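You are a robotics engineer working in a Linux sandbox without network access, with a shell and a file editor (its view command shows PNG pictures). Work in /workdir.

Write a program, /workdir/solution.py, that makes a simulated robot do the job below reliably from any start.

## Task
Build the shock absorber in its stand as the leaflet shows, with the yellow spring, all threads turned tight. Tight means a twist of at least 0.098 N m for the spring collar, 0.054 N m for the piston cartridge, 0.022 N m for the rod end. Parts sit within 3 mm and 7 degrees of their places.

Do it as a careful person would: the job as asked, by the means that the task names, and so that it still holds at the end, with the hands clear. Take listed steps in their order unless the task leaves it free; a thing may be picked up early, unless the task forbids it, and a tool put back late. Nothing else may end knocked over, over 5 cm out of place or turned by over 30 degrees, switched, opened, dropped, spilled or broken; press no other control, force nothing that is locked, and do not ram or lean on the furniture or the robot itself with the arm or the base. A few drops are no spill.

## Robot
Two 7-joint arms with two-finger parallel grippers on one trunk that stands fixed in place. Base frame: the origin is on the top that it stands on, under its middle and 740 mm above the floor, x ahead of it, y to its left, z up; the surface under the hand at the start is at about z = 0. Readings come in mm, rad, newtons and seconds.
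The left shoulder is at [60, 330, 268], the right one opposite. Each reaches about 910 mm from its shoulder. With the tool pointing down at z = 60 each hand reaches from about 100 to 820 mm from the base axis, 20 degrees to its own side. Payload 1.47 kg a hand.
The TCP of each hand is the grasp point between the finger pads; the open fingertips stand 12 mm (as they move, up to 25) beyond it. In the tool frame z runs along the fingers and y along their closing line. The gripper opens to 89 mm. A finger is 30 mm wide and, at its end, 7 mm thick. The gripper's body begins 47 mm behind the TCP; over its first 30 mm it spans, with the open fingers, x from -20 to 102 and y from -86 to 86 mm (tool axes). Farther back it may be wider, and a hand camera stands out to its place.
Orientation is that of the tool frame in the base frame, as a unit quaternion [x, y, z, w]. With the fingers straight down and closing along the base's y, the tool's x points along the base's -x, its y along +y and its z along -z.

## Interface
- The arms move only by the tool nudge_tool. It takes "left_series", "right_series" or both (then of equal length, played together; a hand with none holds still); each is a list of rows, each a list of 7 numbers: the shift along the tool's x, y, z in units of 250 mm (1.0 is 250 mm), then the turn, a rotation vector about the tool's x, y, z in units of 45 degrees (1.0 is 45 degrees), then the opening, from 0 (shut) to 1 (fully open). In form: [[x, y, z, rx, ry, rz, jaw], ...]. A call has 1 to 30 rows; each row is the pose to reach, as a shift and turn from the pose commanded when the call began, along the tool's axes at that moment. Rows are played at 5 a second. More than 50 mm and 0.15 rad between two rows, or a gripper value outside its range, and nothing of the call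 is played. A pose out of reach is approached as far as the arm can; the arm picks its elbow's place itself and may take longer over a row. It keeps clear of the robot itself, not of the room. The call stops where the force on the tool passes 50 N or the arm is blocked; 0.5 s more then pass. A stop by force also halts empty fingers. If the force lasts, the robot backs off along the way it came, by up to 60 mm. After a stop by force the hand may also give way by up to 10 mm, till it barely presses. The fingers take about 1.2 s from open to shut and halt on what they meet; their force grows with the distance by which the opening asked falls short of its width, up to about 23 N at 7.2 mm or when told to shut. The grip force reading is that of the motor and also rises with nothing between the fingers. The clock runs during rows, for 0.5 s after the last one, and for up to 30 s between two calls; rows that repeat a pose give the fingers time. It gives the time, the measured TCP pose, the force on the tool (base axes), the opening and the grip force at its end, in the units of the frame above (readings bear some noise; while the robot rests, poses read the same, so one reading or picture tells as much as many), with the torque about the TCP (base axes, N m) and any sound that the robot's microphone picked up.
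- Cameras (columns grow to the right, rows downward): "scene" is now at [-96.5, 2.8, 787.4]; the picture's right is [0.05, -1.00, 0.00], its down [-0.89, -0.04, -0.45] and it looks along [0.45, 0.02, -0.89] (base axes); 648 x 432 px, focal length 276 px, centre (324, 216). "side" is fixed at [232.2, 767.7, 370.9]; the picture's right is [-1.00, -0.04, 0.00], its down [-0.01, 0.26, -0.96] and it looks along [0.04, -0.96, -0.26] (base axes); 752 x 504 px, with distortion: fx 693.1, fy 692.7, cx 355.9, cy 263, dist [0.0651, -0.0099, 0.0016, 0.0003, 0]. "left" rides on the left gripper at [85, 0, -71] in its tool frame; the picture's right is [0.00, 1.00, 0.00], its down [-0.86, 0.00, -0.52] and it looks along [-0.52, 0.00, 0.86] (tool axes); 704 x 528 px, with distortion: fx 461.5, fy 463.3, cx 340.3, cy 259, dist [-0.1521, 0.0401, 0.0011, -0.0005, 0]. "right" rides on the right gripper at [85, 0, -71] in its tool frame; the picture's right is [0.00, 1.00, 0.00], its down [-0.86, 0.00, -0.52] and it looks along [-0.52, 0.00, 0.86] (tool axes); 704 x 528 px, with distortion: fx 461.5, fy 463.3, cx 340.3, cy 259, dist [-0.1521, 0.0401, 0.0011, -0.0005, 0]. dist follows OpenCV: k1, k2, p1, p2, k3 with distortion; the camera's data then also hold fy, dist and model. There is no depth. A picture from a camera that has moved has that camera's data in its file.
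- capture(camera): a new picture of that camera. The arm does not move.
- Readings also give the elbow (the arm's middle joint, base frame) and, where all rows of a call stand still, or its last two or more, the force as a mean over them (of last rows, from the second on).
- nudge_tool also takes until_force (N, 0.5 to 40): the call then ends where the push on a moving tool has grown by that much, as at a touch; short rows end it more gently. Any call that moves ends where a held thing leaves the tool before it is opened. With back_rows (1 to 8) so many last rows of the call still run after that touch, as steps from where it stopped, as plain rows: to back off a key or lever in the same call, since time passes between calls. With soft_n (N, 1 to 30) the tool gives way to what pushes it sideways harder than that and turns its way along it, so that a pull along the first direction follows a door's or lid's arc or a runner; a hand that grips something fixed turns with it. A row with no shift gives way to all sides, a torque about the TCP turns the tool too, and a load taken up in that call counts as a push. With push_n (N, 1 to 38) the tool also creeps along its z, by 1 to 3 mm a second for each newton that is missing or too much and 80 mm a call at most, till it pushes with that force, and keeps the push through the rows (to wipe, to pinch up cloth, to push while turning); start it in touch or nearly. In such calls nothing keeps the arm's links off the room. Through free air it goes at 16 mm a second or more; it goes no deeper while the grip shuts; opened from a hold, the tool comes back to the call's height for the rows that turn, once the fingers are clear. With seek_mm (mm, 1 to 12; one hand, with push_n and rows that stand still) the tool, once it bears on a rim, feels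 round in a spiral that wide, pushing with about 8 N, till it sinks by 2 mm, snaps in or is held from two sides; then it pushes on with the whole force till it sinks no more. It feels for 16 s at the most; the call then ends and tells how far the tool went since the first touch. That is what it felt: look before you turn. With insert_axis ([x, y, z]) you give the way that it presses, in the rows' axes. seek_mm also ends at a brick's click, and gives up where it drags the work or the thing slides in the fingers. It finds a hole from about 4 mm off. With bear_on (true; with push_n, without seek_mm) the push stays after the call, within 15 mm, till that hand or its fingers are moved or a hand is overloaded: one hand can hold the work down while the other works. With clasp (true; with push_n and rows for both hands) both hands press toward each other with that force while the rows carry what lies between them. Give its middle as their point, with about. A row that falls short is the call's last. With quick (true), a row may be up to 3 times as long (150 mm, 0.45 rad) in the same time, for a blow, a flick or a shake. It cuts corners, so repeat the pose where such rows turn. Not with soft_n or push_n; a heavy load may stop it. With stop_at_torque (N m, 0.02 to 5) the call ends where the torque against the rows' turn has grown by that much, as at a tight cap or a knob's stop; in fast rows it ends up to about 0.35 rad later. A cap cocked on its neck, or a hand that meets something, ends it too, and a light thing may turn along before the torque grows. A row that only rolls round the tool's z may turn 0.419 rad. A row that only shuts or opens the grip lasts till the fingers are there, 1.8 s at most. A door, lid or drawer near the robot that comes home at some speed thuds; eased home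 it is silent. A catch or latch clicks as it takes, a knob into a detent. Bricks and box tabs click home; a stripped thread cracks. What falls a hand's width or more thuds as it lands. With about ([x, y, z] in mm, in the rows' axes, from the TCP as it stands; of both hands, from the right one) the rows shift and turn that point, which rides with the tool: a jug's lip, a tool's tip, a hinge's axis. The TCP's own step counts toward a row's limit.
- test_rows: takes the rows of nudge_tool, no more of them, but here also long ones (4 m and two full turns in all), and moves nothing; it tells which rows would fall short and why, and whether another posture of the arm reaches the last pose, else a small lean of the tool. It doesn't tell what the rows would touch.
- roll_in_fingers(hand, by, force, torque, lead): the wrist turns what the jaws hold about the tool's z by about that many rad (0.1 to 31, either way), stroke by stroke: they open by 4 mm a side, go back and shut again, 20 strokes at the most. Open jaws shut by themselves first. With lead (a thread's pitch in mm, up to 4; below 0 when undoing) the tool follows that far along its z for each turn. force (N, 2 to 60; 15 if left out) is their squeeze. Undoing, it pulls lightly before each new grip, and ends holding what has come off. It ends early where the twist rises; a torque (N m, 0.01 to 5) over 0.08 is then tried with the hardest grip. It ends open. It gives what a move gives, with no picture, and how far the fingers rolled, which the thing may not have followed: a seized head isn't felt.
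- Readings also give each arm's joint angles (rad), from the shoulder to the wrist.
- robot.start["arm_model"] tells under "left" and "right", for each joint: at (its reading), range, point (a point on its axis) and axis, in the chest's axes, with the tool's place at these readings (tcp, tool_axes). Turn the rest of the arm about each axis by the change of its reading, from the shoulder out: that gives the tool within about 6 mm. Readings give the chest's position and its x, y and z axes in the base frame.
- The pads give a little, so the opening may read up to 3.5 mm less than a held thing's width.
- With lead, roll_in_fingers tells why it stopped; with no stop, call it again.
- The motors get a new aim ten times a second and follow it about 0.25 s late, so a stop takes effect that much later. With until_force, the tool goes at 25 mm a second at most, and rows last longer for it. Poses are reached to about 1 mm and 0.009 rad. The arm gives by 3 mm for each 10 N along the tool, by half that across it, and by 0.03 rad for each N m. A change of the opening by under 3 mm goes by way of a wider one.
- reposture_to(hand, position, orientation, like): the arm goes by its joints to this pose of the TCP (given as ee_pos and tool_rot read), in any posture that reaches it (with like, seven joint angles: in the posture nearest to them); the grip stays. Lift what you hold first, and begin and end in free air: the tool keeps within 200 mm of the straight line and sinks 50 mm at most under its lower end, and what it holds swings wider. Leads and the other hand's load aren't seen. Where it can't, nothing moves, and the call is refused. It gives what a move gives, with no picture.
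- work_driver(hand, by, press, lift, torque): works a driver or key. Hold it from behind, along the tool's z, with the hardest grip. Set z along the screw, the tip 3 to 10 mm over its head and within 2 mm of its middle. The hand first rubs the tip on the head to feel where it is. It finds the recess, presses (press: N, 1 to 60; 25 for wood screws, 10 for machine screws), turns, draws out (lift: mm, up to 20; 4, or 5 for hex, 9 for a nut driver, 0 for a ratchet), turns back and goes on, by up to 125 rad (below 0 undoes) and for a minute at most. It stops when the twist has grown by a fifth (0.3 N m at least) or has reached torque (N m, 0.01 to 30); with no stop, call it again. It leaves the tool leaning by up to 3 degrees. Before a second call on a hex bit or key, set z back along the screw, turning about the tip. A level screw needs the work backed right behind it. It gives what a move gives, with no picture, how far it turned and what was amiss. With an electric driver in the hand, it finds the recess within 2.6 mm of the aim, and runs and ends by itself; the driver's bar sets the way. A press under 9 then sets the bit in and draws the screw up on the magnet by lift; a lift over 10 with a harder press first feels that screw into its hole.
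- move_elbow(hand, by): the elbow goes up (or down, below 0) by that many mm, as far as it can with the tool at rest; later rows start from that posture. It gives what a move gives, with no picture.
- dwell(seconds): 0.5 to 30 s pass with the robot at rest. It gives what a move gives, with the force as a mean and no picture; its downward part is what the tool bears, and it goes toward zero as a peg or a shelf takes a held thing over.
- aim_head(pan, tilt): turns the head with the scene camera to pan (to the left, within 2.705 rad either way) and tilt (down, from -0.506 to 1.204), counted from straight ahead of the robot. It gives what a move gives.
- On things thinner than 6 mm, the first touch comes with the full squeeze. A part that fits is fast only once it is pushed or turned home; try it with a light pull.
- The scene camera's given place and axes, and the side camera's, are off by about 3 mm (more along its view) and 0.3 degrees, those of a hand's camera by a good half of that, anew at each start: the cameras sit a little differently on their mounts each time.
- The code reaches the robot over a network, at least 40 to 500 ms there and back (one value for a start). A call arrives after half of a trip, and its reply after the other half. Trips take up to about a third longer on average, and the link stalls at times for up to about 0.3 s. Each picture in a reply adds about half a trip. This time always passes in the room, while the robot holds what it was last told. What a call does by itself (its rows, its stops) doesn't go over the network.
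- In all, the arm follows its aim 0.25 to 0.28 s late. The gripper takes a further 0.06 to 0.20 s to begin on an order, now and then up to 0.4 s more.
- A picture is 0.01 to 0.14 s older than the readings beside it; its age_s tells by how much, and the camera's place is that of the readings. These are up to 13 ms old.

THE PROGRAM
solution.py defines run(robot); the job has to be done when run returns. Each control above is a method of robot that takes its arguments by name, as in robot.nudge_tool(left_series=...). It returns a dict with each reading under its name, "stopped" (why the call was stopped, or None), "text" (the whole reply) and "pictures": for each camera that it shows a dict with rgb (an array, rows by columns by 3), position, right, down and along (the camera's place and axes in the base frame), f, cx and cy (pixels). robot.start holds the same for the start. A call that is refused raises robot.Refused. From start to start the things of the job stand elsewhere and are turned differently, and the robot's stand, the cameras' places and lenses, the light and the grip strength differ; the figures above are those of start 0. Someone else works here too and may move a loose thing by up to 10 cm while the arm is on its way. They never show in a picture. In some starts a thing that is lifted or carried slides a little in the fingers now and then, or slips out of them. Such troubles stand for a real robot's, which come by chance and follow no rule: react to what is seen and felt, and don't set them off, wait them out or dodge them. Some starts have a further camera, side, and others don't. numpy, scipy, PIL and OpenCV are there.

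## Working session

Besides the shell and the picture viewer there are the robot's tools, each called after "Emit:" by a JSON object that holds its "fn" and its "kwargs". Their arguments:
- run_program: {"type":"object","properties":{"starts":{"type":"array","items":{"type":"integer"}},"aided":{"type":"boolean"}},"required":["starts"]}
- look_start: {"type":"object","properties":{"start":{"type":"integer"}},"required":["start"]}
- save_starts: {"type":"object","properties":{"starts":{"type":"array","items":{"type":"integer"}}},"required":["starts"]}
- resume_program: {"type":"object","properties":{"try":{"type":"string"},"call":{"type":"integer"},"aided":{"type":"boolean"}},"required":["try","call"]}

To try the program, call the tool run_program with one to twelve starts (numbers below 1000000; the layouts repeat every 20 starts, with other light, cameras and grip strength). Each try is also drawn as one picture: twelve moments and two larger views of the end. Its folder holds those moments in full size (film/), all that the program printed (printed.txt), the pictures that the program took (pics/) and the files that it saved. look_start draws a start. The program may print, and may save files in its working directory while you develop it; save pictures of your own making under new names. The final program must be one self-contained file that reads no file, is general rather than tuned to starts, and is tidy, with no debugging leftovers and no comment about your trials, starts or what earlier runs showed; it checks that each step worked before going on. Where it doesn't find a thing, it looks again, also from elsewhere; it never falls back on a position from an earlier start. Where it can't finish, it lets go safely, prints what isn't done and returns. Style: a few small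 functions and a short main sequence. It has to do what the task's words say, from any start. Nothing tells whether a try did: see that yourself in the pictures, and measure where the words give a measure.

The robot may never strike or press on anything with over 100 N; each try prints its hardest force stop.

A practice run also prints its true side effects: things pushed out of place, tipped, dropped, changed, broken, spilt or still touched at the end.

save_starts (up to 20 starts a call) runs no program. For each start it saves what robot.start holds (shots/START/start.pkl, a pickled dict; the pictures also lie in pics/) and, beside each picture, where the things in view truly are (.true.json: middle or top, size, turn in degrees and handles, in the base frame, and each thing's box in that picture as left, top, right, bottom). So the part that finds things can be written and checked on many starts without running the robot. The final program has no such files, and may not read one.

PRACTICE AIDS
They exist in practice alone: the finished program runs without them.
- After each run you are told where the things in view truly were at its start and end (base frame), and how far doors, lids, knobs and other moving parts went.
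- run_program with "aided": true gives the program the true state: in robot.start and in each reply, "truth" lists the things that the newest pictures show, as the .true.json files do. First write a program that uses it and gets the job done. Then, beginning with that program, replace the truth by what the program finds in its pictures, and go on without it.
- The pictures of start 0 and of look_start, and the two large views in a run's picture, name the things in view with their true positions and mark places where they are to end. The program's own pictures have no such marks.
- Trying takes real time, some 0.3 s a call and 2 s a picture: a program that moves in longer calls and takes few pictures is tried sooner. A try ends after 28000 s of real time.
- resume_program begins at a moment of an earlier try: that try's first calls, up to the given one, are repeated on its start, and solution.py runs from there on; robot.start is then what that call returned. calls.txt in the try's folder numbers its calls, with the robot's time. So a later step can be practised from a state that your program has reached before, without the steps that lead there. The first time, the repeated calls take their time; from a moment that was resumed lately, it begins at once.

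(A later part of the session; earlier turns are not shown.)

```bash
cd /workdir; cat src/g_handle.py
```

```text
# ---------------------------------------------------------------- taking hold of a part

CLEAR = 14.0
HAND_OVER_COST = 5.0
SET_DOWN_COST = 10.0


def cheapest(options, further_cost, failure):
    """Of the options (cost, *details), the details that cost least once further_cost(*details) is added."""
    best, least = None, np.inf
    for cost, *details in sorted(options, key=lambda option: option[0]):
        if cost + 0.25 >= least:
            break
        cost += further_cost(*details)
        if cost < least:
            best, least = details, cost
    if best is None:
        raise Trouble(failure)
    return best


def lean(tool):
    """By how many degrees the fingers point away from straight down."""
    return np.degrees(np.arctan2(np.hypot(tool[0, 2], tool[1, 2]), -tool[2, 2]))


@lru_cache(None)
def swept_points(width):
    """Points of the hand, open and shut around that width, and on its way in."""
    wide, shut = gripper_points(round(width + CLEAR)), gripper_points(round(width))
    return np.vstack([wide, shut[shut[:, 2] > 10], wide[::3] - [0, 0, 25], wide[1::3] - [0, 0, 50]])


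def effort(arm, tool, width, solids):
    """How hard it is for the arm to bring its hand in to that pose: more where that was tried, infinite where it can't."""
    points = apply(tool, swept_points(width))
    near = [solid for solid in solids + arm.cell.shoulders if solid(tool[:3, 3]) < 250]
    if gap(near, points[:200]) < 0.5 or gap(near, points) < 0.5:
        return np.inf
    before, strain = arm.postures(tool @ BACK)
    joints, reached = arm.refine(tool[None], before, ease=0, rounds=10)
    strain = max(strain[0], arm.strain(joints)[0][0])
    if strain > 2.5 or not reached[0] or gap(solids, *arm.links(np.vstack([joints, before]))).min() < 18:
        return np.inf
    tried = sum(np.linalg.norm((tool - old)[:3, 3]) < 25 and np.linalg.norm((tool - old)[:3, :3]) < 0.9 for old in arm.cell.tried)
    return strain + max(0, 1.5 - gap(near, points)) / 2 + max(0, 6 - gap(near, points + 6 * UP)) / 2 + 0.7 * tried


def putting_cost(cell, part, grasp):
    """How awkward it is to build the part in with that grasp; infinite where it can't be done."""
    if lean(grasp.tool) > (31 if grasp.tool[2, 0] < 0 else 61):
        return np.inf
    height = cell.lowest(part, grasp.tool, grasp.width)
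    short = height > part.seat + part.play
    return np.inf if short and height > cell.mouth - 8 else lean(grasp.tool) / 20 + short


def in_line(tool, slack=1e-3):
    """Whether a hand at that pose in a part's frame holds it from above, along its axis."""
    return lean(tool) < 2.5 * slack and np.hypot(*(tool @ shift(0, 0, 14))[:2, 3]) < slack


def second_grasps(cell, part, first, width):
    """The options (cost, grasp) for a hand that takes the part over along its axis from a hand at the pose first."""
    giver = [box(first, *corners) for corners in gripper_boxes(width) + gripper_boxes(width + CLEAR)[:6]]
    options = []
    for ways in part.grasps:
        if in_line(ways[0].tool) and np.isfinite(putting_cost(cell, part, ways[0])):
            for grasp in ways[::max(1, len(ways) // 8)]:
                room = gap(giver, apply(grasp.tool, swept_points(grasp.width)))
                options += [(grasp.cost + max(0, 8 - room) / 3, grasp)] * int(room > 1.2)
    return options


def plan_grasp(cell, part):
    """The arm and the grasp with which to take the part; of a part with like ends, also which is to be its foot."""
    @lru_cache(None)
    def sequel(kind):
        grasp = part.grasps[kind][0]
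        direct = putting_cost(cell, part, grasp) if loose else 0.0
        if np.isfinite(direct):
            return direct
        return min([SET_DOWN_COST] + [HAND_OVER_COST + cost for cost, _ in second_grasps(cell, part, grasp.tool, grasp.width)])

    def least_sequel(grasp):
        return min(lean(grasp.tool) / 20, HAND_OVER_COST)

    def further_cost(arm, pose, kind, grasp):
        cost = effort(arm, pose @ grasp.tool, grasp.width, solids)
        return cost if np.isinf(cost) else cost + sequel(kind) - least_sequel(grasp)

    loose, solids = part.height is None, cell.fixtures() + cell.things(but=[part])
    flipped = part.pose @ shift(0, 0, part.length + part.pieces[0].low) @ DOWN
    options = []
    for pose in [part.pose] + [flipped] * (loose and len(part.pieces) == 1):
        for kind, ways in enumerate(part.grasps):
            for grasp in ways if loose or in_line(ways[0].tool) else []:
                tool = pose @ grasp.tool
                if lean(tool) < 66:
                    cost = grasp.cost + lean(tool) / 20 + least_sequel(grasp)
                    options += [(cost - arm.sign * tool[1, 3] / 600, arm, pose, kind, grasp) for arm in cell.arms]
    arm, part.pose, _, grasp = cheapest(options, further_cost, f"no way to take the {part.name}")
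    return arm, grasp


def close_on(arm, part, grasp):
    """Slides the open hand over the part and shuts it."""
    tool = part.pose @ grasp.tool
    entry = tool @ shift(0, 0, -min(45, 29 - apply(inv(tool), apply(part.pose, part.cloud))[:, 2].min()))
    arm.slide(entry, until_force=6)
    arm.settle(entry, 0.8)
    arm.slide(tool, step=4, until_force=5)
    if np.linalg.norm((arm.pose - tool)[:3, 3]) > 3:
        raise Trouble(f"the hand met something on its way to the {part.name}")
    arm.settle(tool)
    hold = inv(grasp.tool)
    hold[[0, 2], 3] = (inv(arm.pose) @ part.pose)[[0, 2], 3]
    if abs(arm.grip(0) - grasp.width) > 2:
        raise Trouble(f"the fingers did not close on the {part.name}")
    arm.load, arm.hold, arm.width = part, hold, grasp.width


def let_go(arm):
    """Opens the fingers and draws them back."""
    arm.load = None
    arm.grip(arm.read("grip_width") + CLEAR)
    arm.slide(arm.aim @ BACK, until_force=10)


def approach(cell, part):
    """Brings an open hand to just short of the part; gives the arm and its grasp."""
    arm, grasp = plan_grasp(cell, part)
    cell.tried.append(part.pose @ grasp.tool)
    cell.other(arm).park()
    arm.grip(grasp.width + CLEAR)
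    arm.go(part.pose @ grasp.tool @ BACK)
    arm.slide(arm.aim)
    print("approach", part.name, arm.side, 'pitch', round(lean(grasp.tool)), 'lean', round(lean(arm.aim)), 'in tool', inv(grasp.tool)[:3, 3], grasp.width, round(grasp.cost, 2))  # DEV
    return arm, grasp


def pick(cell, part):
    """Picks the loose part up, after a last look that it has not been moved; gives the arm that holds it."""
    arm, grasp = approach(cell, part)
    views, others = [cell.capture(arm)], cell.fixtures() + cell.things(but=[part])
    pose, share = fit(part, part.pose, views, shift(part.pose[:3, 3]), [1.5, 1.5, 0, 0, 0, 0], others)
    print("last look", round(share, 2), round(contrast(part, pose[None], views, others)[0], 2), (pose - part.pose)[:3, 3])  # DEV
    if share + contrast(part, pose[None], views, others)[0] < 0.55 or np.linalg.norm((pose - part.pose)[:3, 3]) > 3:
        raise Trouble(f"the {part.name} is no longer where it was")
    close_on(arm, part, grasp)
    state(arm, 'closed')  # DEV
    arm.slide(shift(0, 0, 25) @ arm.aim, step=8)
    arm.slide(shift(0, 0, 55) @ arm.aim)
    return arm if np.isfinite(putting_cost(cell, part, grasp)) else hand_over(cell, arm)


def set_down(cell, arm):
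    """Puts the held part down on a free spot of the board."""
    arm.slide(shift(0, 0, 50) @ arm.aim, until_force=10)
    tool = turn("z", -15 * arm.sign) @ DOWN
    depth = max(apply(arm.hold, arm.load.cloud)[:, 2].max(), fingertip(arm.width))
    spots = apply(cell.board, grid([-60, -30, 0, 30, 60], arm.sign * np.arange(60, 220, 20), [BOARD_TOP]))
    spot = spots[gap(cell.solids(arm), spots[:, None] + 45 * UP).argmax()]
    arm.go(shift(spot + (depth + 30) * UP) @ tool)
    arm.slide(shift(spot + (depth - 10) * UP) @ tool, step=2, until_force=3)
    let_go(arm)


def clear_hands(cell):
    """Frees both hands safely, wherever they are, and takes them to their places of rest."""
    for arm in sorted(cell.arms, key=lambda arm: arm.load is not None):
        for escape in [(0, 0, 0), -60 * arm.aim[:3, 2], (0, 0, 60), (0, 60 * arm.sign, 0)]:
            with suppress(Trouble):
                arm.slide(shift(escape) @ arm.aim, until_force=5)
                if arm.load:
                    set_down(cell, arm)
                if arm.opening < FULL_OPENING:
                    let_go(arm)
                arm.park()
                break


def measure_hold(arm, views):
    """Finds how the part really sits in the fingers; it may have slid in them."""
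    part, frame = arm.load, arm.pose @ shift(0, 0, 12)
    others = arm.cell.fixtures() + arm.cell.things(but=[part])
    slack = np.array([1.5, 0.5, 1.5, 0.7 if part.round else 2, 2, 4 * (not part.round)])
    slid = [fit(part, frame @ turn("y", pitch) @ inv(frame) @ part.pose, views, frame, slack * [3, 1, 3, 1, 3, 1], others)[0] for pitch in (-12, 0, 12)]
    trials = [fit(part, pose, views, frame, slack, others) for pose in [part.pose, *slid]]
    pose, share = trials[np.argmax([share - 0.05 * (index > 0) for index, (_, share) in enumerate(trials)])]
    print("hold", part.name, len(views), [round(t[1], 2) for t in trials], (inv(arm.pose) @ pose @ inv(arm.hold))[:3, 3], Rotation.from_matrix((inv(arm.pose) @ pose @ inv(arm.hold))[:3, :3]).as_rotvec(degrees=True))  # DEV
    if share < 0.2:
        raise Trouble(f"the {part.name} does not sit in the fingers as it should")
    arm.hold, part.pose = inv(arm.pose) @ pose, pose


def hand_over(cell, giver):
    """Passes the part to the other hand, which takes it along its axis; gives that arm."""
    part, taker = giver.load, cell.other(giver)
    first = inv(giver.hold)
    options = []
    for cost, grasp in second_grasps(cell, part, first, giver.width):
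        level = inv(along(first[:3, 3], grasp.tool[:3, 2] - first[:3, 2]))
        for spin in range(0, 360, 30):
            pose = shift(350, 0, 260) @ turn("xz", -90 * giver.sign, spin) @ level
            options.append((cost + (lean(pose @ first) + lean(pose @ grasp.tool)) / 60, pose, grasp))

    def further_cost(pose, grasp):
        return effort(giver, pose @ first, giver.width, cell.fixtures()) + effort(taker, pose @ grasp.tool, grasp.width, cell.fixtures())

    pose, grasp = cheapest(options, further_cost, f"no way to hand the {part.name} over")
    giver.go(pose @ first)
    taker.grip(FULL_OPENING)
    measure_hold(giver, cell.watch(taker, apply(part.pose, part.cloud), (30, 55, 80), given=[cell.capture(giver)]))
    taker.grip(grasp.width + CLEAR)
    taker.go(part.pose @ grasp.tool @ BACK)
    close_on(taker, part, grasp)
    let_go(giver)
    giver.park()
    return taker
```

```bash
cd /workdir; cat src/f_find.py src/d_fit.py
```

```text
# ---------------------------------------------------------------- finding the parts

def stand_out(cell, view, part):
    """How well each pixel is the middle of a patch that has the part's colour and about its size."""
    depth = np.linalg.norm(view.on_level(view.centre, 15)[0] - view.pose[:3, 3])
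    size = np.ptp(part.paint, axis=0).max() * view.focal[0] / min(depth, 450)
    colour = view.colour(part.colour)
    if part.colour in ("pale", "dark"):
        holders = [(x, y, radius + 3, BOARD_TOP, height + 1) for x, y, radius, height in PEGS] + [(-30, 0, 14, STAND_TOP, STAND_TOP)]
        stand, top = [view.outline([apply(cell.stand, grid([-x, x], [-y, y], z))]) for x, y, z in
                      [(42, 52, [BOARD_TOP, STAND_TOP]), (34, 44, [STAND_TOP])]]
        colour = colour * (1 - stand + top) * (1 - view.outline(apply(cell.board @ shift(x, y, 0), surface([Piece(*sizes)])) for x, y, *sizes in holders))
    inner, outer = [cv2.blur(np.nan_to_num(colour), (int(width) | 1,) * 2) for width in (0.5 * min(size, 60), 2.4 * size)]
    return inner - outer + 0 * colour


def likely_spots(cell, part, views, middle, half, count):
    """The places around the middle at which most views show the part's colour."""
    size = np.ptp(part.paint, axis=0)
    step = size[:2].min() / 3.5
    spots = grid(*[np.arange(m - h, m + h, step) for m, h in zip(middle, half)], np.arange(4, part.length + STAND_TOP, 1.5 * step))
    maps = [stand_out(cell, view, part) for view in views]
    votes = (np.array([view.sample(image, chunk) for view, image in zip(views, maps)]) for chunk in np.array_split(spots, len(spots) // 20000 + 1))
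    scores = np.hstack([np.nansum(vote, 0) / (np.isfinite(vote).sum(0) + 1.5) for vote in votes])
    order = np.argsort(-scores)[:6000]
    spots = spots[order[scores[order] > 0.1]]
    spots = spots[gap(cell.fixtures() + cell.shoulders + cell.things(but=[part]), spots[:, None]) > 2]
    found = []
    while len(spots) and len(found) < count:
        found.append(spots[0])
        spots = spots[np.linalg.norm(spots - spots[0], axis=1) > 0.8 * size.max() + 12]
    return found


def contrast(part, poses, views, ground, blur=1.5):
    """For each pose: how much more of the part's colour lies just inside its outline than just outside.

    A pose in which it does not rest on the ground gets less.
    """
    points = carry(poses, part.paint[::len(part.paint) // 90 + 1])
    ways = circle(1.7, 0)[0][:, :2] / 1.7
    steps = []
    for view in views:
        pixels = np.float32(view.project(points))
        outline = np.take_along_axis(pixels, (pixels @ np.float32(ways.T)).argmax(1)[..., None], 1)
        offsets = np.array([-2, -0.8, 0.8, 2])[:, None, None, None] * blur * ways * view.focal / np.linalg.norm(view.pose[:3, 3] - points[0, 0])
        shown = read_pixels(view.colour(part.colour), outline + offsets)
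        steps.append(shown[:2].mean(0) - shown[2:].mean(0))
    share = np.nansum(steps, (0, 2)) / (np.isfinite(steps).sum((0, 2)) + 0.3 * np.isnan(steps).sum((0, 2)))
    return share - 0.03 * (np.abs(gap(ground, carry(poses, part.cloud[::2]))).clip(1.5, 15) - 1.5)


def trial_poses(part, spot, views, ground):
    """Some different poses in which the part fits the patch of colour at the spot, and their contrasts."""
    rng = np.random.default_rng(0)
    middle = shift(0, 0, np.ptp(part.paint[:, 2]) / 2 + part.paint[:, 2].min())
    ways = np.vstack([grid([0, 45, 90, 135], [0, 180], [0]), grid(range(0, 360, 45), [35, 90, 145], [0])])
    poses = np.array([shift(spot) @ turn("zyz", *way) for way in ways])
    freedom = np.where(ways[:, 1:2] % 180 == 0, [0, 0, 0.3], 0.3)[:, None]
    for scale in np.geomspace(1, 0.1, 12):
        noise = rng.normal(size=(2, len(ways), 20, 3)) * scale * (np.arange(20) > 0)[:, None]
        moves = np.tile(np.eye(4), (len(ways), 20, 1, 1))
        moves[..., :3, :3] = Rotation.from_rotvec((noise[0] * freedom).reshape(-1, 3)).as_matrix().reshape(-1, 20, 3, 3)
        moves[..., :3, 3] = noise[1] * (np.ptp(part.paint, axis=0) + 10) / 6
        trials = poses[:, None] @ moves
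        scores = contrast(part, trials.reshape(-1, 4, 4) @ inv(middle), views, ground, 1 + 2.5 * scale).reshape(len(ways), -1)
        poses = trials[np.arange(len(ways)), scores.argmax(1)]
    chosen = []
    for score, pose in sorted(zip(scores.max(1), poses @ inv(middle)), key=lambda pair: -pair[0] - 0.05 * (abs(pair[1][2, 2]) > 0.999)):
        if all(angle(pose[:3, 2], other[:3, 2]) > 25 or not (part.round or abs(pose[:3, 0] @ other[:3, 0]) > 0.9) for _, other in chosen):
            chosen.append((score, pose))
    return chosen[:5]


def fit_resting(part, pose, views, others, slack=1.0):
    """Fits the part to the views; if it is all but upright or upside down, it is taken to be just that."""
    middle = shift(0, 0, part.paint[:, 2].mean())
    spin = 0 if part.round else 8 * slack
    if abs(pose[2, 2]) < 0.9999:
        pose, share = fit(part, pose, views, pose @ middle, [1.2 * slack] * 3 + [5 * slack] * 2 + [spin], others)
    if abs(pose[2, 2]) > np.cos(np.radians(6)):
        level = along(np.zeros(3), np.sign(pose[2, 2]) * pose[:3, 2])
        pose = shift((pose @ middle)[:3, 3]) @ inv(level) @ shift(-(pose @ middle)[:3, 3]) @ pose
        pose, share = fit(part, pose, views, pose @ middle, [1.2 * slack] * 3 + [0, 0, spin], others)
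    return pose, share


def best_of(finds):
    return max(finds, key=lambda find: find[0], default=(0.0, np.eye(4)))


def judge(part, pose, views, others):
    """The pose fitted to the views, after how well it agrees with them."""
    pose, share = fit_resting(part, pose, views, others)
    return share + contrast(part, pose[None], views, others)[0], pose


def search(cell, part, views, middle, half):
    """Where the views show the like of the part within half of the middle: scores and poses, the best first."""
    others = cell.fixtures() + cell.shoulders + cell.things(but=[part])
    finds = []
    for spot in likely_spots(cell, part, views, middle, half, 5):
        seeing = [view for view in views if view.sees(spot + grid([-5, 5], [-5, 5], [4]), others).mean() > 0.7]
        seeing = sorted(seeing, key=lambda view: np.linalg.norm(view.pose[:3, 3] - spot))[:5]
        if len(seeing) > 1:
            trials = trial_poses(part, spot, seeing, [solid for solid in others if solid(spot) < part.length + 30])
            judged = [judge(part, pose, seeing, others) for score, pose in trials if score > max(0.1, trials[0][0] - 0.25)]
            finds.append(best_of(judged))
    return sorted(finds, key=lambda find: -find[0])


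def survey(cell, part, views, wider=0):
    """The poses anywhere on the top in which the part may lie, the most likely first."""
    finds = search(cell, part, views, cell.stand[:2, 3], np.add((260, 370), wider))
    print("survey", part.name, [(round(s, 2), p[:3, 3].round().tolist()) for s, p in finds])  # DEV
    poses = []
    for score, pose in finds:
        if score > 0.5 and all(np.linalg.norm((pose - other) @ [0, 0, part.length / 2, 1]) > 20 for other in poses):
            poses.append(pose)
    return poses


def find_parts(cell, views):
    for part in cell.parts:
        part.pose = next(iter(survey(cell, part, views)), None)


def polish(part, score, pose, views, others):
    """Tries the part lying every way round at that place, then small changes of the best pose; gives score and pose."""
    rng, middle = np.random.default_rng(0), shift(0, 0, part.length / 2)
    finds = [(score, pose)]
    for bearing in range(0, 360, 20):
        lying = shift((pose @ middle)[:3, 3]) @ turn("zy", bearing, 90) @ inv(middle)
        finds.append(judge(part, shift(0, 0, np.clip(-gap(others, apply(lying, part.cloud)), -3, 3)) @ lying, views, others))
    for count in range(40):
        change = shift(rng.normal(0, 1.5, 3)) @ swing(rng.normal(0, 0.15, 3)) @ (DOWN if count % 4 == 3 else np.eye(4))
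        finds.append(judge(part, best_of(finds)[1] @ middle @ change @ inv(middle), views, others))
    return best_of(finds)


def recognise(cell, part, views, spot, guesses=()):
    """The score and the pose with which close views show the part best around the spot."""
    others = cell.fixtures() + cell.things(but=[part])
    finds = search(cell, part, views, spot[:2], (25, 25)) + [judge(part, guess, views, others) for guess in guesses]
    score, pose = best_of(finds)
    return polish(part, score, pose, views, others) if 0.5 < score < 1.35 else (score, pose)


def look_closely(cell, part, guess):
    """The part's score and pose in close views of the guess; no score if they rather show a part that looks like it."""
    def centre(pose):
        return apply(pose, part.paint).mean(0)

    part.pose, score, pose = guess, 0, guess
    with suppress(NoWay):
        views = close_views(cell, apply(guess, part.cloud), (35, 50, 65), but=[part])
        score, pose = recognise(cell, part, views, centre(guess), [guess])
        print("close", part.name, round(score, 2), pose[:3, 3].round(1).tolist(), round(angle(pose[:3, 2], UP)), true(cell, part))  # DEV
    part.pose = None
    for rival in cell.parts:
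        if 0.85 < score < 1.3 and rival is not part and rival.height is None and {part.colour, rival.colour} <= {"pale", "dark"}:
            rival_score, rival_pose = recognise(cell, rival, views, centre(pose))
            print("rival", rival.name, round(rival_score, 2), rival_pose[:3, 3].round(1).tolist())  # DEV
            if rival_score > score and gap(rival.solids(rival_pose), centre(pose)[None]) < 4:
                rival.pose, score = rival_pose, 0
    return score, shift(0, 0, np.clip(-gap(cell.fixtures(), apply(pose, part.cloud)), 0, 1)) @ pose


def locate(cell, part, enough):
    """Finds the part where it was last seen, or else in new views of the top; it looks on till a score is enough."""
    def guesses():
        if part.pose is not None:
            yield part.pose
        for wider in (0, 120):
            yield from survey(cell, part, [view for arm in cell.arms for view in sweep(cell, arm, wider)], wider)

    finds = []
    for guess in guesses():
        finds.append(look_closely(cell, part, guess))
        if finds[-1][0] > enough:
            break
    score, pose = best_of(finds)
    if score < 0.85:
        raise Trouble(f"the {part.name} is not to be seen")
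    part.pose = pose


# ---------------------------------------------------------------- fitting shapes to pictures

Piece = namedtuple("Piece", "radius low high bore frame", defaults=(0.0, np.eye(4)))


def circle(radius, height):
    """Points on a level circle, and its tangents there."""
    angles = np.linspace(0, 2 * np.pi, int(4 * radius) + 6, endpoint=False)
    cos, sin = np.cos(angles), np.sin(angles)
    return np.c_[radius * cos, radius * sin, height + 0 * cos], np.c_[-sin, cos, 0 * cos]


def line(start, end):
    way = np.subtract(end, start)
    count = int(np.linalg.norm(way) / 1.3) + 1
    return start + np.outer((np.arange(count) + 0.5) / count, way), np.tile(way / np.linalg.norm(way), (count, 1))


def joined(curves):
    return [np.vstack(column) for column in zip(*curves)]


class Shape:
    """A rigid thing made of round pieces."""

    def __init__(self, pieces):
        self.pieces = pieces

    def solids(self, pose):
        return [cylinder(pose @ piece.frame, *piece[:4]) for piece in self.pieces]

    def contour(self, eye):
        """The rims and side lines that an eye at that place may see: points and tangents."""
        curves = []
        for radius, low, high, bore, frame in self.pieces:
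            x, y, _ = apply(inv(frame), eye)
            own = [circle(r, z) for r in (radius, bore) if r for z in (low, high)]
            for side in np.arctan2(y, x) + np.array([-1, 1]) * np.arccos(min(radius / np.hypot(x, y), 1)):
                own.append(line(*grid([radius * np.cos(side)], [radius * np.sin(side)], [low, high])))
            curves += [(apply(frame, points), tangents @ frame[:3, :3].T) for points, tangents in own]
        return joined(curves)

    def slopes(self, view, pose):
        return view.slopes()


def edge_profiles(shape, pose, view, frame, others, reach):
    """Across each visible point of the contour: where edges lie (in half pixels), and how far it moves with the shape."""
    points, tangents = shape.contour(apply(inv(pose), view.pose[:3, 3]))
    points, tangents = apply(pose, points), tangents @ pose[:3, :3].T
    pixels = view.project(points)
    ahead = view.project(points + tangents) - pixels
    length = np.linalg.norm(ahead, axis=1)
    keep = view.sees(points, [*shape.solids(pose), *others]) & (length > 0.15 * length.max())
    points, pixels, ahead = points[keep], pixels[keep], ahead[keep] / length[keep, None]
    across = ahead[:, ::-1] * [-1, 1]
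    axes = frame[:3, :3].T
    moves = [0.1 * axis for axis in axes] + [np.radians(0.1) * np.cross(axis, points - frame[:3, 3]) for axis in axes]
    gains = np.stack([20 * ((view.project(points + move) - pixels) * across).sum(1) for move in moves], 1)

    spots = pixels[:, None] + np.arange(-reach, reach + 1)[:, None] / 2 * across[:, None]
    spots = spots + np.array([-1.2, 0, 1.2])[:, None, None, None] * ahead[:, None]
    dx, dy = [np.nan_to_num(read_pixels(slope, spots)).mean(0) for slope in shape.slopes(view, pose)]
    steep, sideways = [np.sqrt(((dx * way[:, 0, None, None] + dy * way[:, 1, None, None]) ** 2).mean(-1)) for way in (across, ahead)]
    peak = (steep > np.roll(steep, 1, 1)) & (steep >= np.roll(steep, -1, 1)) & (steep > 2 * sideways)
    peak[:, [0, -1]] = False
    return peak * steep ** 2 / (steep ** 2 + 0.03 ** 2), gains


def climb(edges, gains, changes, prior, widths):
    """Pulls each trial change of pose onto the nearest edges; gives the best one and the share of the contour on edges."""
    ticks = np.arange(edges.shape[1]) - edges.shape[1] // 2
    rows = np.arange(len(edges))
    for width in widths:
        mass, moment = [gaussian_filter1d(e, width, mode="constant") * width * 2.5 for e in (edges, edges * ticks)]
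        for _ in range(3):
            moved = changes @ gains.T
            columns = np.clip(np.rint(moved).astype(int), ticks[0], ticks[-1]) - ticks[0]
            weights = np.minimum(mass[rows, columns], 1)
            aims = moment[rows, columns] / (mass[rows, columns] + 1e-6) + moved - ticks[columns]
            pulls = weights[:, None] * gains.T / (4 * width) ** 2
            changes = np.linalg.solve(pulls @ gains + np.diag(prior[1]), pulls @ aims[..., None] + (prior[0] * prior[1])[:, None])[..., 0]
    best = np.argmax(weights.sum(1) - 2 * ((changes - prior[0]) ** 2 @ prior[1]))
    return changes[best], weights[best].mean()


def fit(shape, pose, views, frame, spread, others=()):
    """The pose near the given one at which the shape's contour lies on edges, and the share of it that does.

    spread tells how far off the pose may be, along and about the axes of the frame (mm and degrees).
    """
    spread, total = np.maximum(spread, 1e-3), np.zeros(6)
    for trials, reach, widths in [(60, 48, (5, 3, 2)), (1, 10, (2, 1.5))]:
        edges, gains = joined(edge_profiles(shape, pose, view, frame, others, reach) for view in views)
        if len(edges) < 20:
            return pose, 0.0
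        changes = np.random.default_rng(0).normal(size=(trials, 6)) * spread * (np.arange(trials) > 0)[:, None]
        change, share = climb(edges, gains, changes, (-total, spread ** -2.0), widths)
        motion = frame @ shift(change[:3]) @ swing(np.radians(change[3:])) @ inv(frame)
        pose, frame, total = motion @ pose, motion @ frame, total + change
    return pose, share
```

```bash
cd /workdir; for r in runs/025_*; do echo "### $r"; sed -n '/===== straighten/,$p' $r/out.txt | cut -c1-260; done | head -220
```

```text
### runs/025_start14
===== straighten 602 1420.3 0.8221869137050952 0.0
approach rod end right pitch 0 lean 3 in tool [ 0. -0. 32.] 14.5 0.0
[609] upright right t 1435.3 [288.9, -33.5, 164.7] F [0.6, 1.0, 0.3] T [0.05, -0.03, 0.01] w 14.8 27.7 
axis [0.49, 0.49, 0.27] [-0.3  -0.33 19.89] [  1.12   7.8  139.21]
inspect rod end 3 [(0.58, 132.3), (0.33, 132.3), (0.3, 132.0), (0.3, 132.4)] [ -0.3   -0.2  132.26] TRUE [290, -26, 145] tilt 4 yaw -86
===== straighten 621 1452.2 4.363566396969396 -0.6
approach rod end right pitch 0 lean 4 in tool [ 0.  0. 32.] 14.5 0.0
[628] upright right t 1470.0 [289.7, -34.4, 164.3] F [0.3, -0.3, 0.2] T [-0.05, 0.03, 0.0] w 14.9 28.1 
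axis [0.48, 0.48, 0.48] [-0.28  0.02 19.75] [  0.17  -3.71 139.29]
inspect rod end 3 [(0.6, 132.2), (0.58, 132.3), (0.36, 132.1), (0.31, 132.1)] [ -0.15   0.14 132.18] TRUE [289, -38, 145] tilt 2 yaw -86
===== straighten 640 1486.8 4.865966179558124 0.0
approach rod end right pitch 0 lean 2 in tool [ 0.  0. 32.] 14.5 0.0
[653] upright right t 1509.7 [288.5, -33.8, 165.0] F [-0.2, -0.3, -0.7] T [0.0, -0.02, -0.01] w 14.8 27.6 
axis [0.49, 0.47, 0.46] [-0.1  -0.04 19.9 ] [  0.37   4.28 139.42]
inspect rod end 3 [(0.62, 132.2), (0.59, 132.3), (0.32, 132.0), (0.31, 132.1)] [ -0.17  -0.16 132.22] TRUE [289, -30, 145] tilt 2 yaw -85
===== straighten 665 1526.7 4.815584348681676 -0.6
approach rod end right pitch 0 lean 2 in tool [ 0.  0. 32.] 14.5 0.0
[674] upright right t 1545.0 [289.0, -34.6, 163.8] F [-0.6, -0.5, 0.6] T [0.03, -0.05, 0.03] w 14.7 28.2 
axis [0.28, 0.51, 0.5] [-0.09 -0.14 19.91] [  0.17  -5.63 139.39]
inspect rod end 3 [(0.62, 132.4), (0.61, 132.4), (0.37, 132.3), (0.32, 132.5)] [ -0.21  -0.05 132.36] TRUE [289, -40, 145] tilt 3 yaw -85
===== straighten 686 1561.9 5.332071770426915 0.0
approach rod end right pitch 0 lean 3 in tool [ 0. -0. 32.] 14.5 0.0
[696] upright right t 1579.7 [289.0, -33.9, 164.2] F [0.3, 0.1, -0.2] T [0.02, -0.06, 0.01] w 14.7 28.3 
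axis [0.5, 0.52, 0.51] [-0.61  0.13 19.93] [ -0.19  -0.1  139.52]
inspect rod end 3 [(0.63, 132.3), (0.59, 132.5), (0.36, 132.1), (0.34, 132.2)] [ -0.15  -0.04 132.32] TRUE [289, -34, 145] tilt 0 yaw -85
The shock absorber is built.
### runs/025_start16
===== straighten 478 1171.9 -2.996910113718794 0.0
approach rod end right pitch 0 lean 2 in tool [ 0.  0. 32.] 14.5 0.0
[489] upright right t 1191.5 [239.6, -84.4, 163.5] F [-0.7, 0.8, 0.2] T [0.02, 0.01, 0.01] w 14.8 27.8 
axis [0.49, 0.48, 0.24] [ 0.25 -0.22 19.73] [  0.57   6.08 139.16]
inspect rod end 3 [(0.61, 132.4), (0.59, 132.4), (0.31, 132.3), (0.28, 132.3)] [ -0.34   0.11 132.36] TRUE [239, -77, 145] tilt 3 yaw -89
===== straighten 501 1207.2 1.8959176797842558 -0.6
approach rod end right pitch 0 lean 3 in tool [ 0.  0. 32.] 14.5 0.0
[510] upright right t 1224.9 [239.0, -85.1, 164.2] F [0.1, -0.2, 2.7] T [0.07, 0.02, 0.0] w 14.9 27.8 
axis [0.45, 0.44, 0.46] [-0.05 -0.07 19.96] [  0.31  -1.23 139.56]
inspect rod end 3 [(0.64, 132.3), (0.62, 132.3), (0.36, 132.3), (0.33, 132.2)] [ -0.42   0.03 132.33] TRUE [239, -85, 145] tilt 0 yaw -89
The shock absorber is built.
### runs/025_start26
===== straighten 563 1294.6 -1.5443000399032087 0.0
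approach rod end right pitch 0 lean 3 in tool [ 0.  0. 32.] 14.5 0.0
[572] upright right t 1313.9 [288.5, -34.3, 164.9] F [0.1, -0.2, -0.5] T [-0.02, -0.01, 0.0] w 14.9 27.7 
axis [0.46, 0.45, 0.25] [ 0.02 -0.35 19.86] [  0.27   7.23 139.22]
inspect rod end 3 [(0.55, 132.4), (0.28, 132.3), (0.25, 132.6), (0.24, 132.2)] [ -0.04  -0.42 132.4 ] TRUE [289, -27, 145] tilt 3 yaw -87
===== straighten 584 1330.3 3.9680636209081275 -0.6
approach rod end right pitch 0 lean 3 in tool [ 0.  0. 32.] 14.5 0.0
[594] upright right t 1349.8 [289.0, -34.9, 165.0] F [0.1, -0.3, 0.8] T [0.05, -0.03, -0.01] w 14.9 27.7 
axis [0.45, 0.44, 0.42] [-0.04 -0.68 20.  ] [ -0.01  -0.48 139.6 ]
inspect rod end 3 [(0.54, 132.5), (0.54, 132.4), (0.28, 132.5), (0.28, 132.4)] [ -0.11  -0.52 132.45] TRUE [289, -35, 145] tilt 0 yaw -87
The shock absorber is built.
### runs/025_start28
===== straighten 531 1207.3 -1.7901206832352625 0.0
approach rod end left pitch 0 lean 4 in tool [ 0. -0. 32.] 14.5 0.0
[539] upright left t 1221.8 [289.9, 66.2, 163.5] F [-0.6, 0.1, 0.6] T [0.03, 0.02, 0.0] w 14.9 27.7 
axis [0.4, 0.41, 0.3] [ 0.16  0.36 20.  ] [ -0.31   4.46 139.53]
inspect rod end 3 [(0.55, 132.0), (0.27, 132.0), (0.27, 131.7), (0.23, 131.8)] [  0.06   0.46 131.98] TRUE [289, 71, 145] tilt 2 yaw 91
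===== straighten 551 1237.1 1.9327192404435127 -0.6
approach rod end left pitch 0 lean 2 in tool [ 0. -0. 32.] 14.5 0.0
[563] upright left t 1255.3 [288.3, 65.7, 164.4] F [0.2, 0.0, 0.1] T [0.01, 0.01, 0.02] w 14.9 27.8 
axis [0.44, 0.45, 0.43] [-0.37 -0.23 19.83] [ -0.99  -0.27 139.43]
inspect rod end 3 [(0.56, 132.3), (0.28, 132.1), (0.28, 132.1), (0.26, 136.7)] [  0.16   0.25 132.28] TRUE [289, 66, 145] tilt 0 yaw 91
The shock absorber is built.
### runs/025_start3
===== straighten 588 1433.8 -2.4623751563914396 0.0
approach rod end left pitch 0 lean 3 in tool [ 0.  0. 32.] 14.5 0.0
[599] upright left t 1453.8 [188.9, 16.2, 162.8] F [0.6, -0.1, 0.5] T [0.02, 0.03, 0.0] w 14.9 28.2 
axis [0.46, 0.47, 0.26] [ 0.07  0.09 20.07] [  0.82   7.44 139.44]
inspect rod end 3 [(0.57, 132.2), (0.57, 132.3), (0.32, 132.4), (0.32, 132.4)] [ -0.42  -0.02 132.23] TRUE [189, 24, 145] tilt 4 yaw -89
===== straighten 611 1471.6 1.3422067724085407 -0.6
approach rod end left pitch 0 lean 3 in tool [ 0.  0. 32.] 14.5 0.0
[620] upright left t 1487.3 [188.5, 15.1, 164.1] F [-1.1, 0.7, 1.2] T [0.11, 0.03, 0.01] w 14.8 28.3 
axis [0.49, 0.48, 0.48] [-0.14 -0.24 19.94] [  0.29  -0.65 139.54]
inspect rod end 3 [(0.61, 132.4), (0.57, 132.4), (0.29, 132.3), (0.29, 132.1)] [ -0.31  -0.17 132.42] TRUE [189, 15, 145] tilt 0 yaw -89
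The shock absorber is built.
### runs/025_start31
===== straighten 578 1616.8 -2.635229282811449 0.0
approach rod end right pitch 0 lean 3 in tool [ 0. -0. 32.] 14.5 0.0
[588] upright right t 1641.3 [239.8, -83.4, 164.0] F [0.2, 0.7, 2.9] T [-0.01, -0.03, 0.02] w 14.8 26.9 
axis [0.28, 0.51, 0.5] [-0.05 -0.11 20.01] [  0.15  -6.88 139.41]
inspect rod end 3 [(0.64, 132.5), (0.36, 132.3), (0.33, 132.7), (0.29, 132.7)] [ -0.4   -0.34 132.47] TRUE [239, -91, 145] tilt 3 yaw -89
===== straighten 600 1660.7 0.39505830750760795 0.6
approach rod end right pitch 0 lean 3 in tool [ 0. -0. 32.] 14.5 0.0
[609] upright right t 1682.0 [239.8, -83.2, 164.7] F [-0.4, -0.6, 3.4] T [-0.06, 0.09, -0.02] w 14.7 27.1 
axis [0.3, 0.47, 0.48] [-0.04  0.02 19.76] [  0.22  -5.89 139.22]
inspect rod end 3 [(0.62, 132.5), (0.61, 132.5), (0.34, 132.6), (0.34, 132.5)] [ -0.48  -0.42 132.52] TRUE [239, -90, 145] tilt 3 yaw -89
===== straighten 621 1701.6 -0.9026944126239013 1.2
approach rod end right pitch 0 lean 3 in tool [ 0. -0. 32.] 14.5 0.0
[630] upright right t 1722.1 [238.7, -82.6, 163.9] F [-0.2, -1.3, 1.7] T [-0.05, -0.01, -0.01] w 14.9 27.2 
axis [0.48, 0.48, 0.47] [ 0.07  0.16 19.95] [  0.6    1.43 139.54]
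inspect rod end 3 [(0.63, 132.5), (0.61, 132.5), (0.34, 132.5), (0.32, 132.5)] [ -0.35  -0.25 132.49] TRUE [239, -83, 145] tilt 0 yaw -89
The shock absorber is built.
### runs/025_start32
===== straighten 549 1446.5 0.27723202035262706 0.0
approach rod end right pitch 0 lean 3 in tool [ 0.  0. 32.] 14.5 0.0
[558] upright right t 1465.7 [188.7, -83.9, 164.0] F [0.3, -0.2, -0.3] T [-0.02, -0.03, 0.02] w 14.9 27.8 
axis [0.21, 0.44, 0.43] [-0.16  0.1  19.74] [  0.13  -6.85 139.14]
inspect rod end 3 [(0.48, 132.6), (0.47, 132.4), (0.29, 132.4), (0.25, 132.4)] [ -0.18   0.12 132.59] TRUE [189, -91, 145] tilt 3 yaw 94
===== straighten 571 1483.7 5.272850686457886 0.6
approach rod end right pitch 0 lean 3 in tool [ 0. -0. 32.] 14.5 0.0
[578] upright right t 1498.5 [189.2, -83.3, 164.0] F [0.7, -1.2, 3.1] T [-0.1, 0.02, 0.02] w 14.5 27.3 
axis [0.26, 0.46, 0.46] [ 0.26  0.24 19.92] [  0.58  -6.14 139.34]
inspect rod end 3 [(0.55, 132.6), (0.32, 132.6), (0.32, 132.6), (0.29, 133.0)] [ -0.36   0.02 132.58] TRUE [189, -90, 145] tilt 3 yaw 94
===== straighten 590 1516.2 4.102607895017177 1.2
approach rod end right pitch 0 lean 3 in tool [ 0. -0. 32.] 14.5 0.0
[597] upright right t 1530.7 [189.1, -82.4, 164.2] F [-0.4, -0.2, 1.8] T [-0.05, -0.03, 0.0] w 14.8 27.7 
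axis [0.41, 0.41, 0.44] [-0.31  0.75 19.88] [  0.34   1.62 139.47]
inspect rod end 3 [(0.51, 132.3), (0.31, 132.1), (0.28, 132.2), (0.24, 132.0)] [ -0.42  -0.   132.3 ] TRUE [189, -83, 145] tilt 0 yaw 94
The shock absorber is built.
### runs/025_start35
===== straighten 539 1260.4 -1.3301637378780566 0.0
approach rod end right pitch 0 lean 4 in tool [ 0.  0. 32.] 14.5 0.0
[547] upright right t 1277.4 [289.5, -83.7, 164.4] F [0.5, 0.2, 2.9] T [-0.04, 0.07, 0.02] w 14.9 28.1 
axis [0.27, 0.51, 0.51] [ 0.09 -0.21 20.03] [ -0.43  -4.75 139.54]
inspect rod end 3 [(0.63, 132.4), (0.62, 132.5), (0.32, 132.4), (0.31, 132.5)] [  0.49   0.01 132.44] TRUE [289, -89, 145] tilt 2 yaw -88
===== straighten 559 1293.6 2.152855351075372 0.6
approach rod end right pitch 0 lean 2 in tool [ 0. -0. 32.] 14.5 0.0
[568] upright right t 1309.6 [288.5, -82.9, 164.3] F [0.0, 0.3, 3.2] T [-0.08, -0.01, 0.01] w 14.9 28.3 
axis [0.48, 0.5, 0.48] [ 0.23  0.27 19.96] [ -0.46   1.92 139.55]
inspect rod end 3 [(0.65, 132.4), (0.37, 132.4), (0.37, 132.4), (0.32, 132.3)] [  0.5   -0.18 132.42] TRUE [289, -82, 145] tilt 1 yaw -88
The shock absorber is built.
### runs/025_start37
===== straighten 691 1757.1 -0.8101095501294306 0.0
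approach rod end left pitch 0 lean 0 in tool [ 0.  0. 32.] 14.5 0.0
[700] upright left t 1776.8 [189.8, 65.9, 164.8] F [0.3, -0.2, 3.2] T [0.07, 0.03, 0.0] w 14.6 27.9 
axis [0.5, 0.49, 0.25] [ 0.37 -0.01 20.12] [  0.66   7.29 139.5 ]
inspect rod end 3 [(0.63, 132.4), (0.6, 132.4), (0.34, 132.3), (0.31, 132.2)] [ -0.08  -0.14 132.36] TRUE [189, 73, 145] tilt 3 yaw 91
===== straighten 713 1798.7 1.2943118866186851 -0.6
approach rod end left pitch 0 lean 3 in tool [ 0.  0. 32.] 14.5 0.0
[727] upright left t 1824.5 [189.0, 66.0, 164.5] F [-0.9, 1.2, 1.1] T [0.06, -0.06, 0.02] w 14.8 28.4 
axis [0.52, 0.51, 0.28] [ 0.04 -0.27 20.05] [  0.47   7.03 139.42]
inspect rod end 3 [(0.61, 132.6), (0.57, 132.6), (0.32, 132.5), (0.31, 132.7)] [ -0.16  -0.14 132.63] TRUE [189, 73, 145] tilt 3 yaw 91
===== straighten 740 1847.4 1.0438096899384088 -1.2
approach rod end left pitch 0 lean 3 in tool [ 0.  0. 32.] 14.5 0.0
[750] upright left t 1869.2 [188.7, 64.7, 164.4] F [-0.5, 0.9, 3.0] T [0.13, 0.01, 0.01] w 14.7 27.7 
axis [0.54, 0.53, 0.53] [-0.07 -0.5  20.  ] [ -0.1   -1.18 139.6 ]
inspect rod end 3 [(0.62, 132.5), (0.59, 132.6), (0.31, 132.6), (0.29, 132.3)] [ -0.08  -0.18 132.49] TRUE [189, 65, 145] tilt 0 yaw 91
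The shock absorber is built.
### runs/025_start39
===== straighten 505 1187.8 -2.0370756910119128 0.0
approach rod end right pitch 0 lean 3 in tool [ 0.  0. 32.] 14.5 0.0
[513] upright right t 1205.1 [289.3, -84.1, 164.1] F [-0.4, 1.2, 0.3] T [0.07, 0.0, -0.01] w 15.3 25.4 
axis [0.44, 0.45, 0.22] [-0.18  0.03 19.98] [  0.47   7.92 139.31]
inspect rod end 3 [(0.52, 132.6), (0.49, 132.7), (0.29, 132.7), (0.25, 132.8)] [ -0.14  -0.16 132.64] TRUE [289, -76, 145] tilt 4 yaw 91
===== straighten 525 1220.4 0.9791934063825632 -0.6
approach rod end right pitch 0 lean 4 in tool [ 0.  0. 32.] 14.5 0.0
[538] upright right t 1241.8 [289.9, -84.2, 165.3] F [-0.7, -0.2, 10.4] T [-0.09, 0.06, -0.02] w 14.5 25.7 
axis [0.43, 0.45, 0.46] [-0.17  0.09 19.97] [  0.07  -3.5  139.52]
inspect rod end 3 [(0.53, 132.5), (0.52, 132.6), (0.28, 132.5), (0.26, 132.3)] [ -0.21  -0.13 132.53] TRUE [289, -88, 145] tilt 2 yaw 91
===== straighten 550 1257.8 1.1052239789168863 0.0
approach rod end right pitch 0 lean 2 in tool [ 0.  0. 32.] 14.5 0.0
[557] upright right t 1272.6 [289.0, -83.8, 164.3] F [0.8, -0.4, -0.2] T [0.01, 0.02, 0.0] w 14.7 26.0 
axis [0.41, 0.4, 0.25] [ 0.06  0.16 19.79] [  0.39   7.09 139.19]
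inspect rod end 3 [(0.56, 132.5), (0.56, 132.5), (0.3, 132.4), (0.28, 132.4)] [ -0.13  -0.16 132.53] TRUE [289, -77, 145] tilt 3 yaw 91
===== straighten 569 1287.9 1.3597766605295674 -0.6
approach rod end right pitch 0 lean 3 in tool [ 0. -0. 32.] 14.5 0.0
[576] upright right t 1301.3 [288.9, -84.7, 164.2] F [0.5, 0.2, -0.1] T [-0.01, 0.01, -0.01] w 14.9 25.6 
axis [0.46, 0.46, 0.46] [-0.05 -0.06 19.82] [ -0.02  -2.36 139.4 ]
inspect rod end 3 [(0.6, 132.4), (0.33, 132.1), (0.3, 132.2), (0.27, 132.1)] [ -0.29  -0.25 132.44] TRUE [289, -87, 145] tilt 1 yaw 91
===== straighten 588 1317.0 -0.6337977455709864 0.0
approach rod end right pitch 0 lean 1 in tool [ 0. -0. 32.] 14.5 0.0
[595] upright right t 1330.0 [289.2, -84.3, 164.2] F [0.7, 0.2, 0.9] T [-0.04, 0.01, 0.01] w 15.0 25.3 
axis [0.46, 0.46, 0.47] [-0.15  0.03 19.74] [ -0.07  -3.65 139.28]
inspect rod end 3 [(0.65, 132.5), (0.34, 132.4), (0.33, 132.3), (0.29, 136.9)] [ -0.24  -0.15 132.52] TRUE [289, -88, 145] tilt 2 yaw 91
The shock absorber is built.
```

```bash
cd /workdir; cat dev/harness.py; cat dev/at.py; cat dev/t_moves.py; cat dev/t_gaps.py; ls dev
```

```text
# ======== dev harness
import pickle as _pickle, time as _time, traceback as _tb
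np.set_printoptions(suppress=True, precision=2, linewidth=200, legacy='1.25')
_out = open('out.txt', 'w'); say = print
def print(*a, **k): say(*a, **k, file=_out); _out.flush()
_plain = (np.ndarray, float, int, bool, str, type(None), np.floating)
def snapshot(cell):
    keep = lambda o: {k: v for k, v in vars(o).items() if isinstance(v, _plain)}
    return keep(cell), [keep(a) | {'load': a.load and a.load.name} for a in cell.arms], [{k: v for k, v in keep(p).items() if k in ('pose', 'height', 'tight', 'spin')} for p in cell.parts]
def restore(cell):
    import base64
    c, arms, parts = _pickle.loads(base64.b64decode(STATE)); vars(cell).update(c)
    for p, d in zip(cell.parts, parts): vars(p).update(d)
    for a, d in zip(cell.arms, arms):
        vars(a).update(d); a.load = next((p for p in cell.parts if p.name == d['load']), None)
_cell_init = Cell.__init__
def _init(self, robot):
    _cell_init(self, robot); robot.cell = self
Cell.__init__ = _init
class Recorder:
    def __init__(s, robot):
        s.robot, s.start, s.Refused = robot, robot.start, robot.Refused
        s.f = open('log.pkl', 'wb'); s.states = open('states.pkl', 'wb'); s.cell = None; s.n = 0; s.truth = {}; s.save('start', {}, robot.start)
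    def save(s, name, k, r):
        if isinstance(r, dict):
            for t in r.get('truth') or []: s.truth[t['name']] = t
            r = dict(r)
            r['pictures'] = {c: {**p, 'rgb': cv2.imencode('.png', p['rgb'], [16, 1])[1]} for c, p in (r.get('pictures') or {}).items()}
        _pickle.dump((name, k, r), s.f); s.f.flush(); s.n += 1
    def __getattr__(s, name):
        def call(**k):
            s.states.write(_pickle.dumps((s.n - 1, snapshot(s.cell) if s.cell else None))); s.states.flush()
            try: r = getattr(s.robot, name)(**k)
            except s.Refused as e:
                s.save(name, k, str(e)); print('REFUSED', name, e); raise
            s.save(name, k, r); return r
        return call
def true_pose(robot, name):
    t = robot.truth[name]; return np.array(t['centre'], float), t
def state(arm, tag=''):
    r = arm.cell.reply; h = arm.side
    print(f"[{arm.cell.robot.n-1}]", tag, h, 't', r['clock'], r[h+'_ee_pos'], 'F', r[h+'_ft_force'], 'T', r[h+'_torque'], 'w', r[h+'_grip_width'], r[h+'_finger_force'], (r['stopped'] or '')[:90])
def from_truth(cell):
    for p in cell.parts:
        t = cell.robot.truth.get(p.name)
        if t and t['tilt'] in (0, 180):
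            p.pose = shift(t['centre']) @ turn('zx', t['yaw'] + 90, t['tilt']) @ shift(0, 0, -p.length / 2)
def brief(r): return [l for l in r['text'].split('\n') if not l.startswith(('left', 'right', 'clock', 'chest', 'head'))]
def true(cell, part):
    t = getattr(cell.robot, 'truth', {}).get(part.name)
    return t and f"TRUE {np.int32(t['centre']).tolist()} tilt {t['tilt']} yaw {t['yaw']:.0f}"
from prep import *
def states(run):
    f=open(rundir(run)+'/states.pkl','rb'); out={}
    while True:
        try: n,s=pickle.load(f); out[n]=s
        except EOFError: return out
class Run:
    """cell state and views at any call of a recorded run"""
    def __init__(s,run):
        s.log=readlog(run); s.st=states(run); s.cell=logcell(s.log); s.caps=[k for k,x in enumerate(s.log) if x[0]=='capture']
        s.out=open(rundir(run)+'/out.txt').read().splitlines()
        s.steps=[(l[6:].rsplit(' ',2)[0],int(l.split()[-2])) for l in s.out if l.startswith('=====') and 'straighten' not in l]
    def at(s,n):
        """state just before call n+1"""
        cell=s.cell; c,arms,parts=s.st[n]; vars(cell).update(c)
        for p,d in zip(cell.parts,parts): vars(p).update(d)
        for a,d in zip(cell.arms,arms): vars(a).update(d); a.load=next((p for p in cell.parts if p.name==d['load']),None)
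        cell.reply={**cell.reply,**[x[2] for x in s.log[:n+1] if isinstance(x[2],dict) and 'left_ee_pos' in x[2]][-1]}
        return cell
    def views(s,lo,hi): return [logview(s.cell,s.log,k) for k in s.caps if lo<=k<=hi]
    def span(s,name,i=0):
        j=[j for j,(n,k) in enumerate(s.steps) if n==name][i]; return s.steps[j][1],(s.steps[j+1][1] if j+1<len(s.steps) else len(s.log)-2)
    def truth(s,n): return logtruth(s.log,n+1)
from tk import *
import builtins
log=readlog(sys.argv[1]); lo,hi=int(sys.argv[2]),int(sys.argv[3])
last=None
for k,(n,kw,r) in enumerate(log):
    if isinstance(r,dict) and 'left_ee_pos' in r:
        if lo<=k<=hi:
            if n=='nudge_tool':
                side='left' if 'left_series' in kw else 'right'; rows=np.array(kw[side+'_series'])
                R=Rotation.from_quat(last[side+'_tool_rot']).as_matrix()
                builtins.print(k,side,len(rows),'cmd',R@rows[-1,:3]*250,'got',np.subtract(r[side+'_ee_pos'],last[side+'_ee_pos']),'dq',np.int32(np.round(1000*np.subtract(r[side+'_joint angles'],last[side+'_joint angles']))),'Fz',r[side+'_ft_force'][2],'STOP' if r['stopped'] else '')
            else: builtins.print(k,n,kw.get('hand',''),np.round(kw.get('position',[])), r[kw['hand']+'_joint angles'] if 'hand' in kw else '')
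        last=r
    elif lo<=k<=hi: builtins.print(k,n,kw.get('hand',kw.get('camera')),np.round(kw.get('position',[])),np.round(kw.get('like',[]),2),r if isinstance(r,str) else '')
# least gaps of the arms from the leaflet, wall and green spring, at the calls' ends and along joint-space lines
from at import *
import builtins; P=builtins.print
for run in sys.argv[1:]:
    R=Run(run); out=[]; last=None; cell=R.at(max(R.st)); 
    S={'leaflet':[box(cell.leaflet @ turn("y", -np.degrees(LEAFLET_SLOPE)), (0, -212, -150), (330, 212, 0))],'green':[upright(*apply(cell.board,(40,-185,0))[:2],13,88)],'wall':[lambda p:p[...,1]-cell.board[1,3]-WALL]}
    for k,(n,kw,r) in enumerate(R.log):
        if not isinstance(r,dict) or 'left_ee_pos' not in r: continue
        if last is not None:
          for a in cell.arms:
            q0,q1=np.array(last[a.side+'_joint angles']),np.array(r[a.side+'_joint angles'])
            if np.abs(q1-q0).max()<0.002: continue
            qs=np.linspace(q0,q1,8); pts=carry(a.chain(qs)[2],gripper_points(round(min(89,r[a.side+'_grip_width']))))
            for name,s in S.items(): out.append((name,round(min(gap(s,pts).min(),gap(s,*a.links(qs)).min()),1),k,a.side,n[:5],round(np.linalg.norm(r[a.side+'_ft_force']),1)))
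        last=r
    for name in S: P(run,name,[o[1:] for o in sorted([o for o in out if o[0]==name],key=lambda o:o[1])[:4]])
all.py
at.py
base.py
dims.py
fake.py
groups.py
harness.py
layouts.py
m.png
m2.png
mkstate.py
mont.py
prep.py
replay.py
show.py
state.py
sub.py
t1.py
t10.py
t11.py
t2.py
t3.py
t4.py
t5.py
t6.py
t7.py
t8.py
t9.py
t_chg.py
t_close.py
t_closeall.py
t_find.py
t_gaps.py
t_hold.py
t_hold2.py
t_hold3.py
t_moves.py
t_plan.py
t_plan2.py
t_prof.py
t_ref.py
t_ref2.py
t_rod.py
t_route.py
t_route2.py
t_routes.py
t_stop.py
tk.py
vis.py
x_desc.py
x_dims.py
x_full.py
x_gather.py
x_m1.py
x_m2.py
x_m3.py
x_m4.py
x_m5.py
x_m6.py
```

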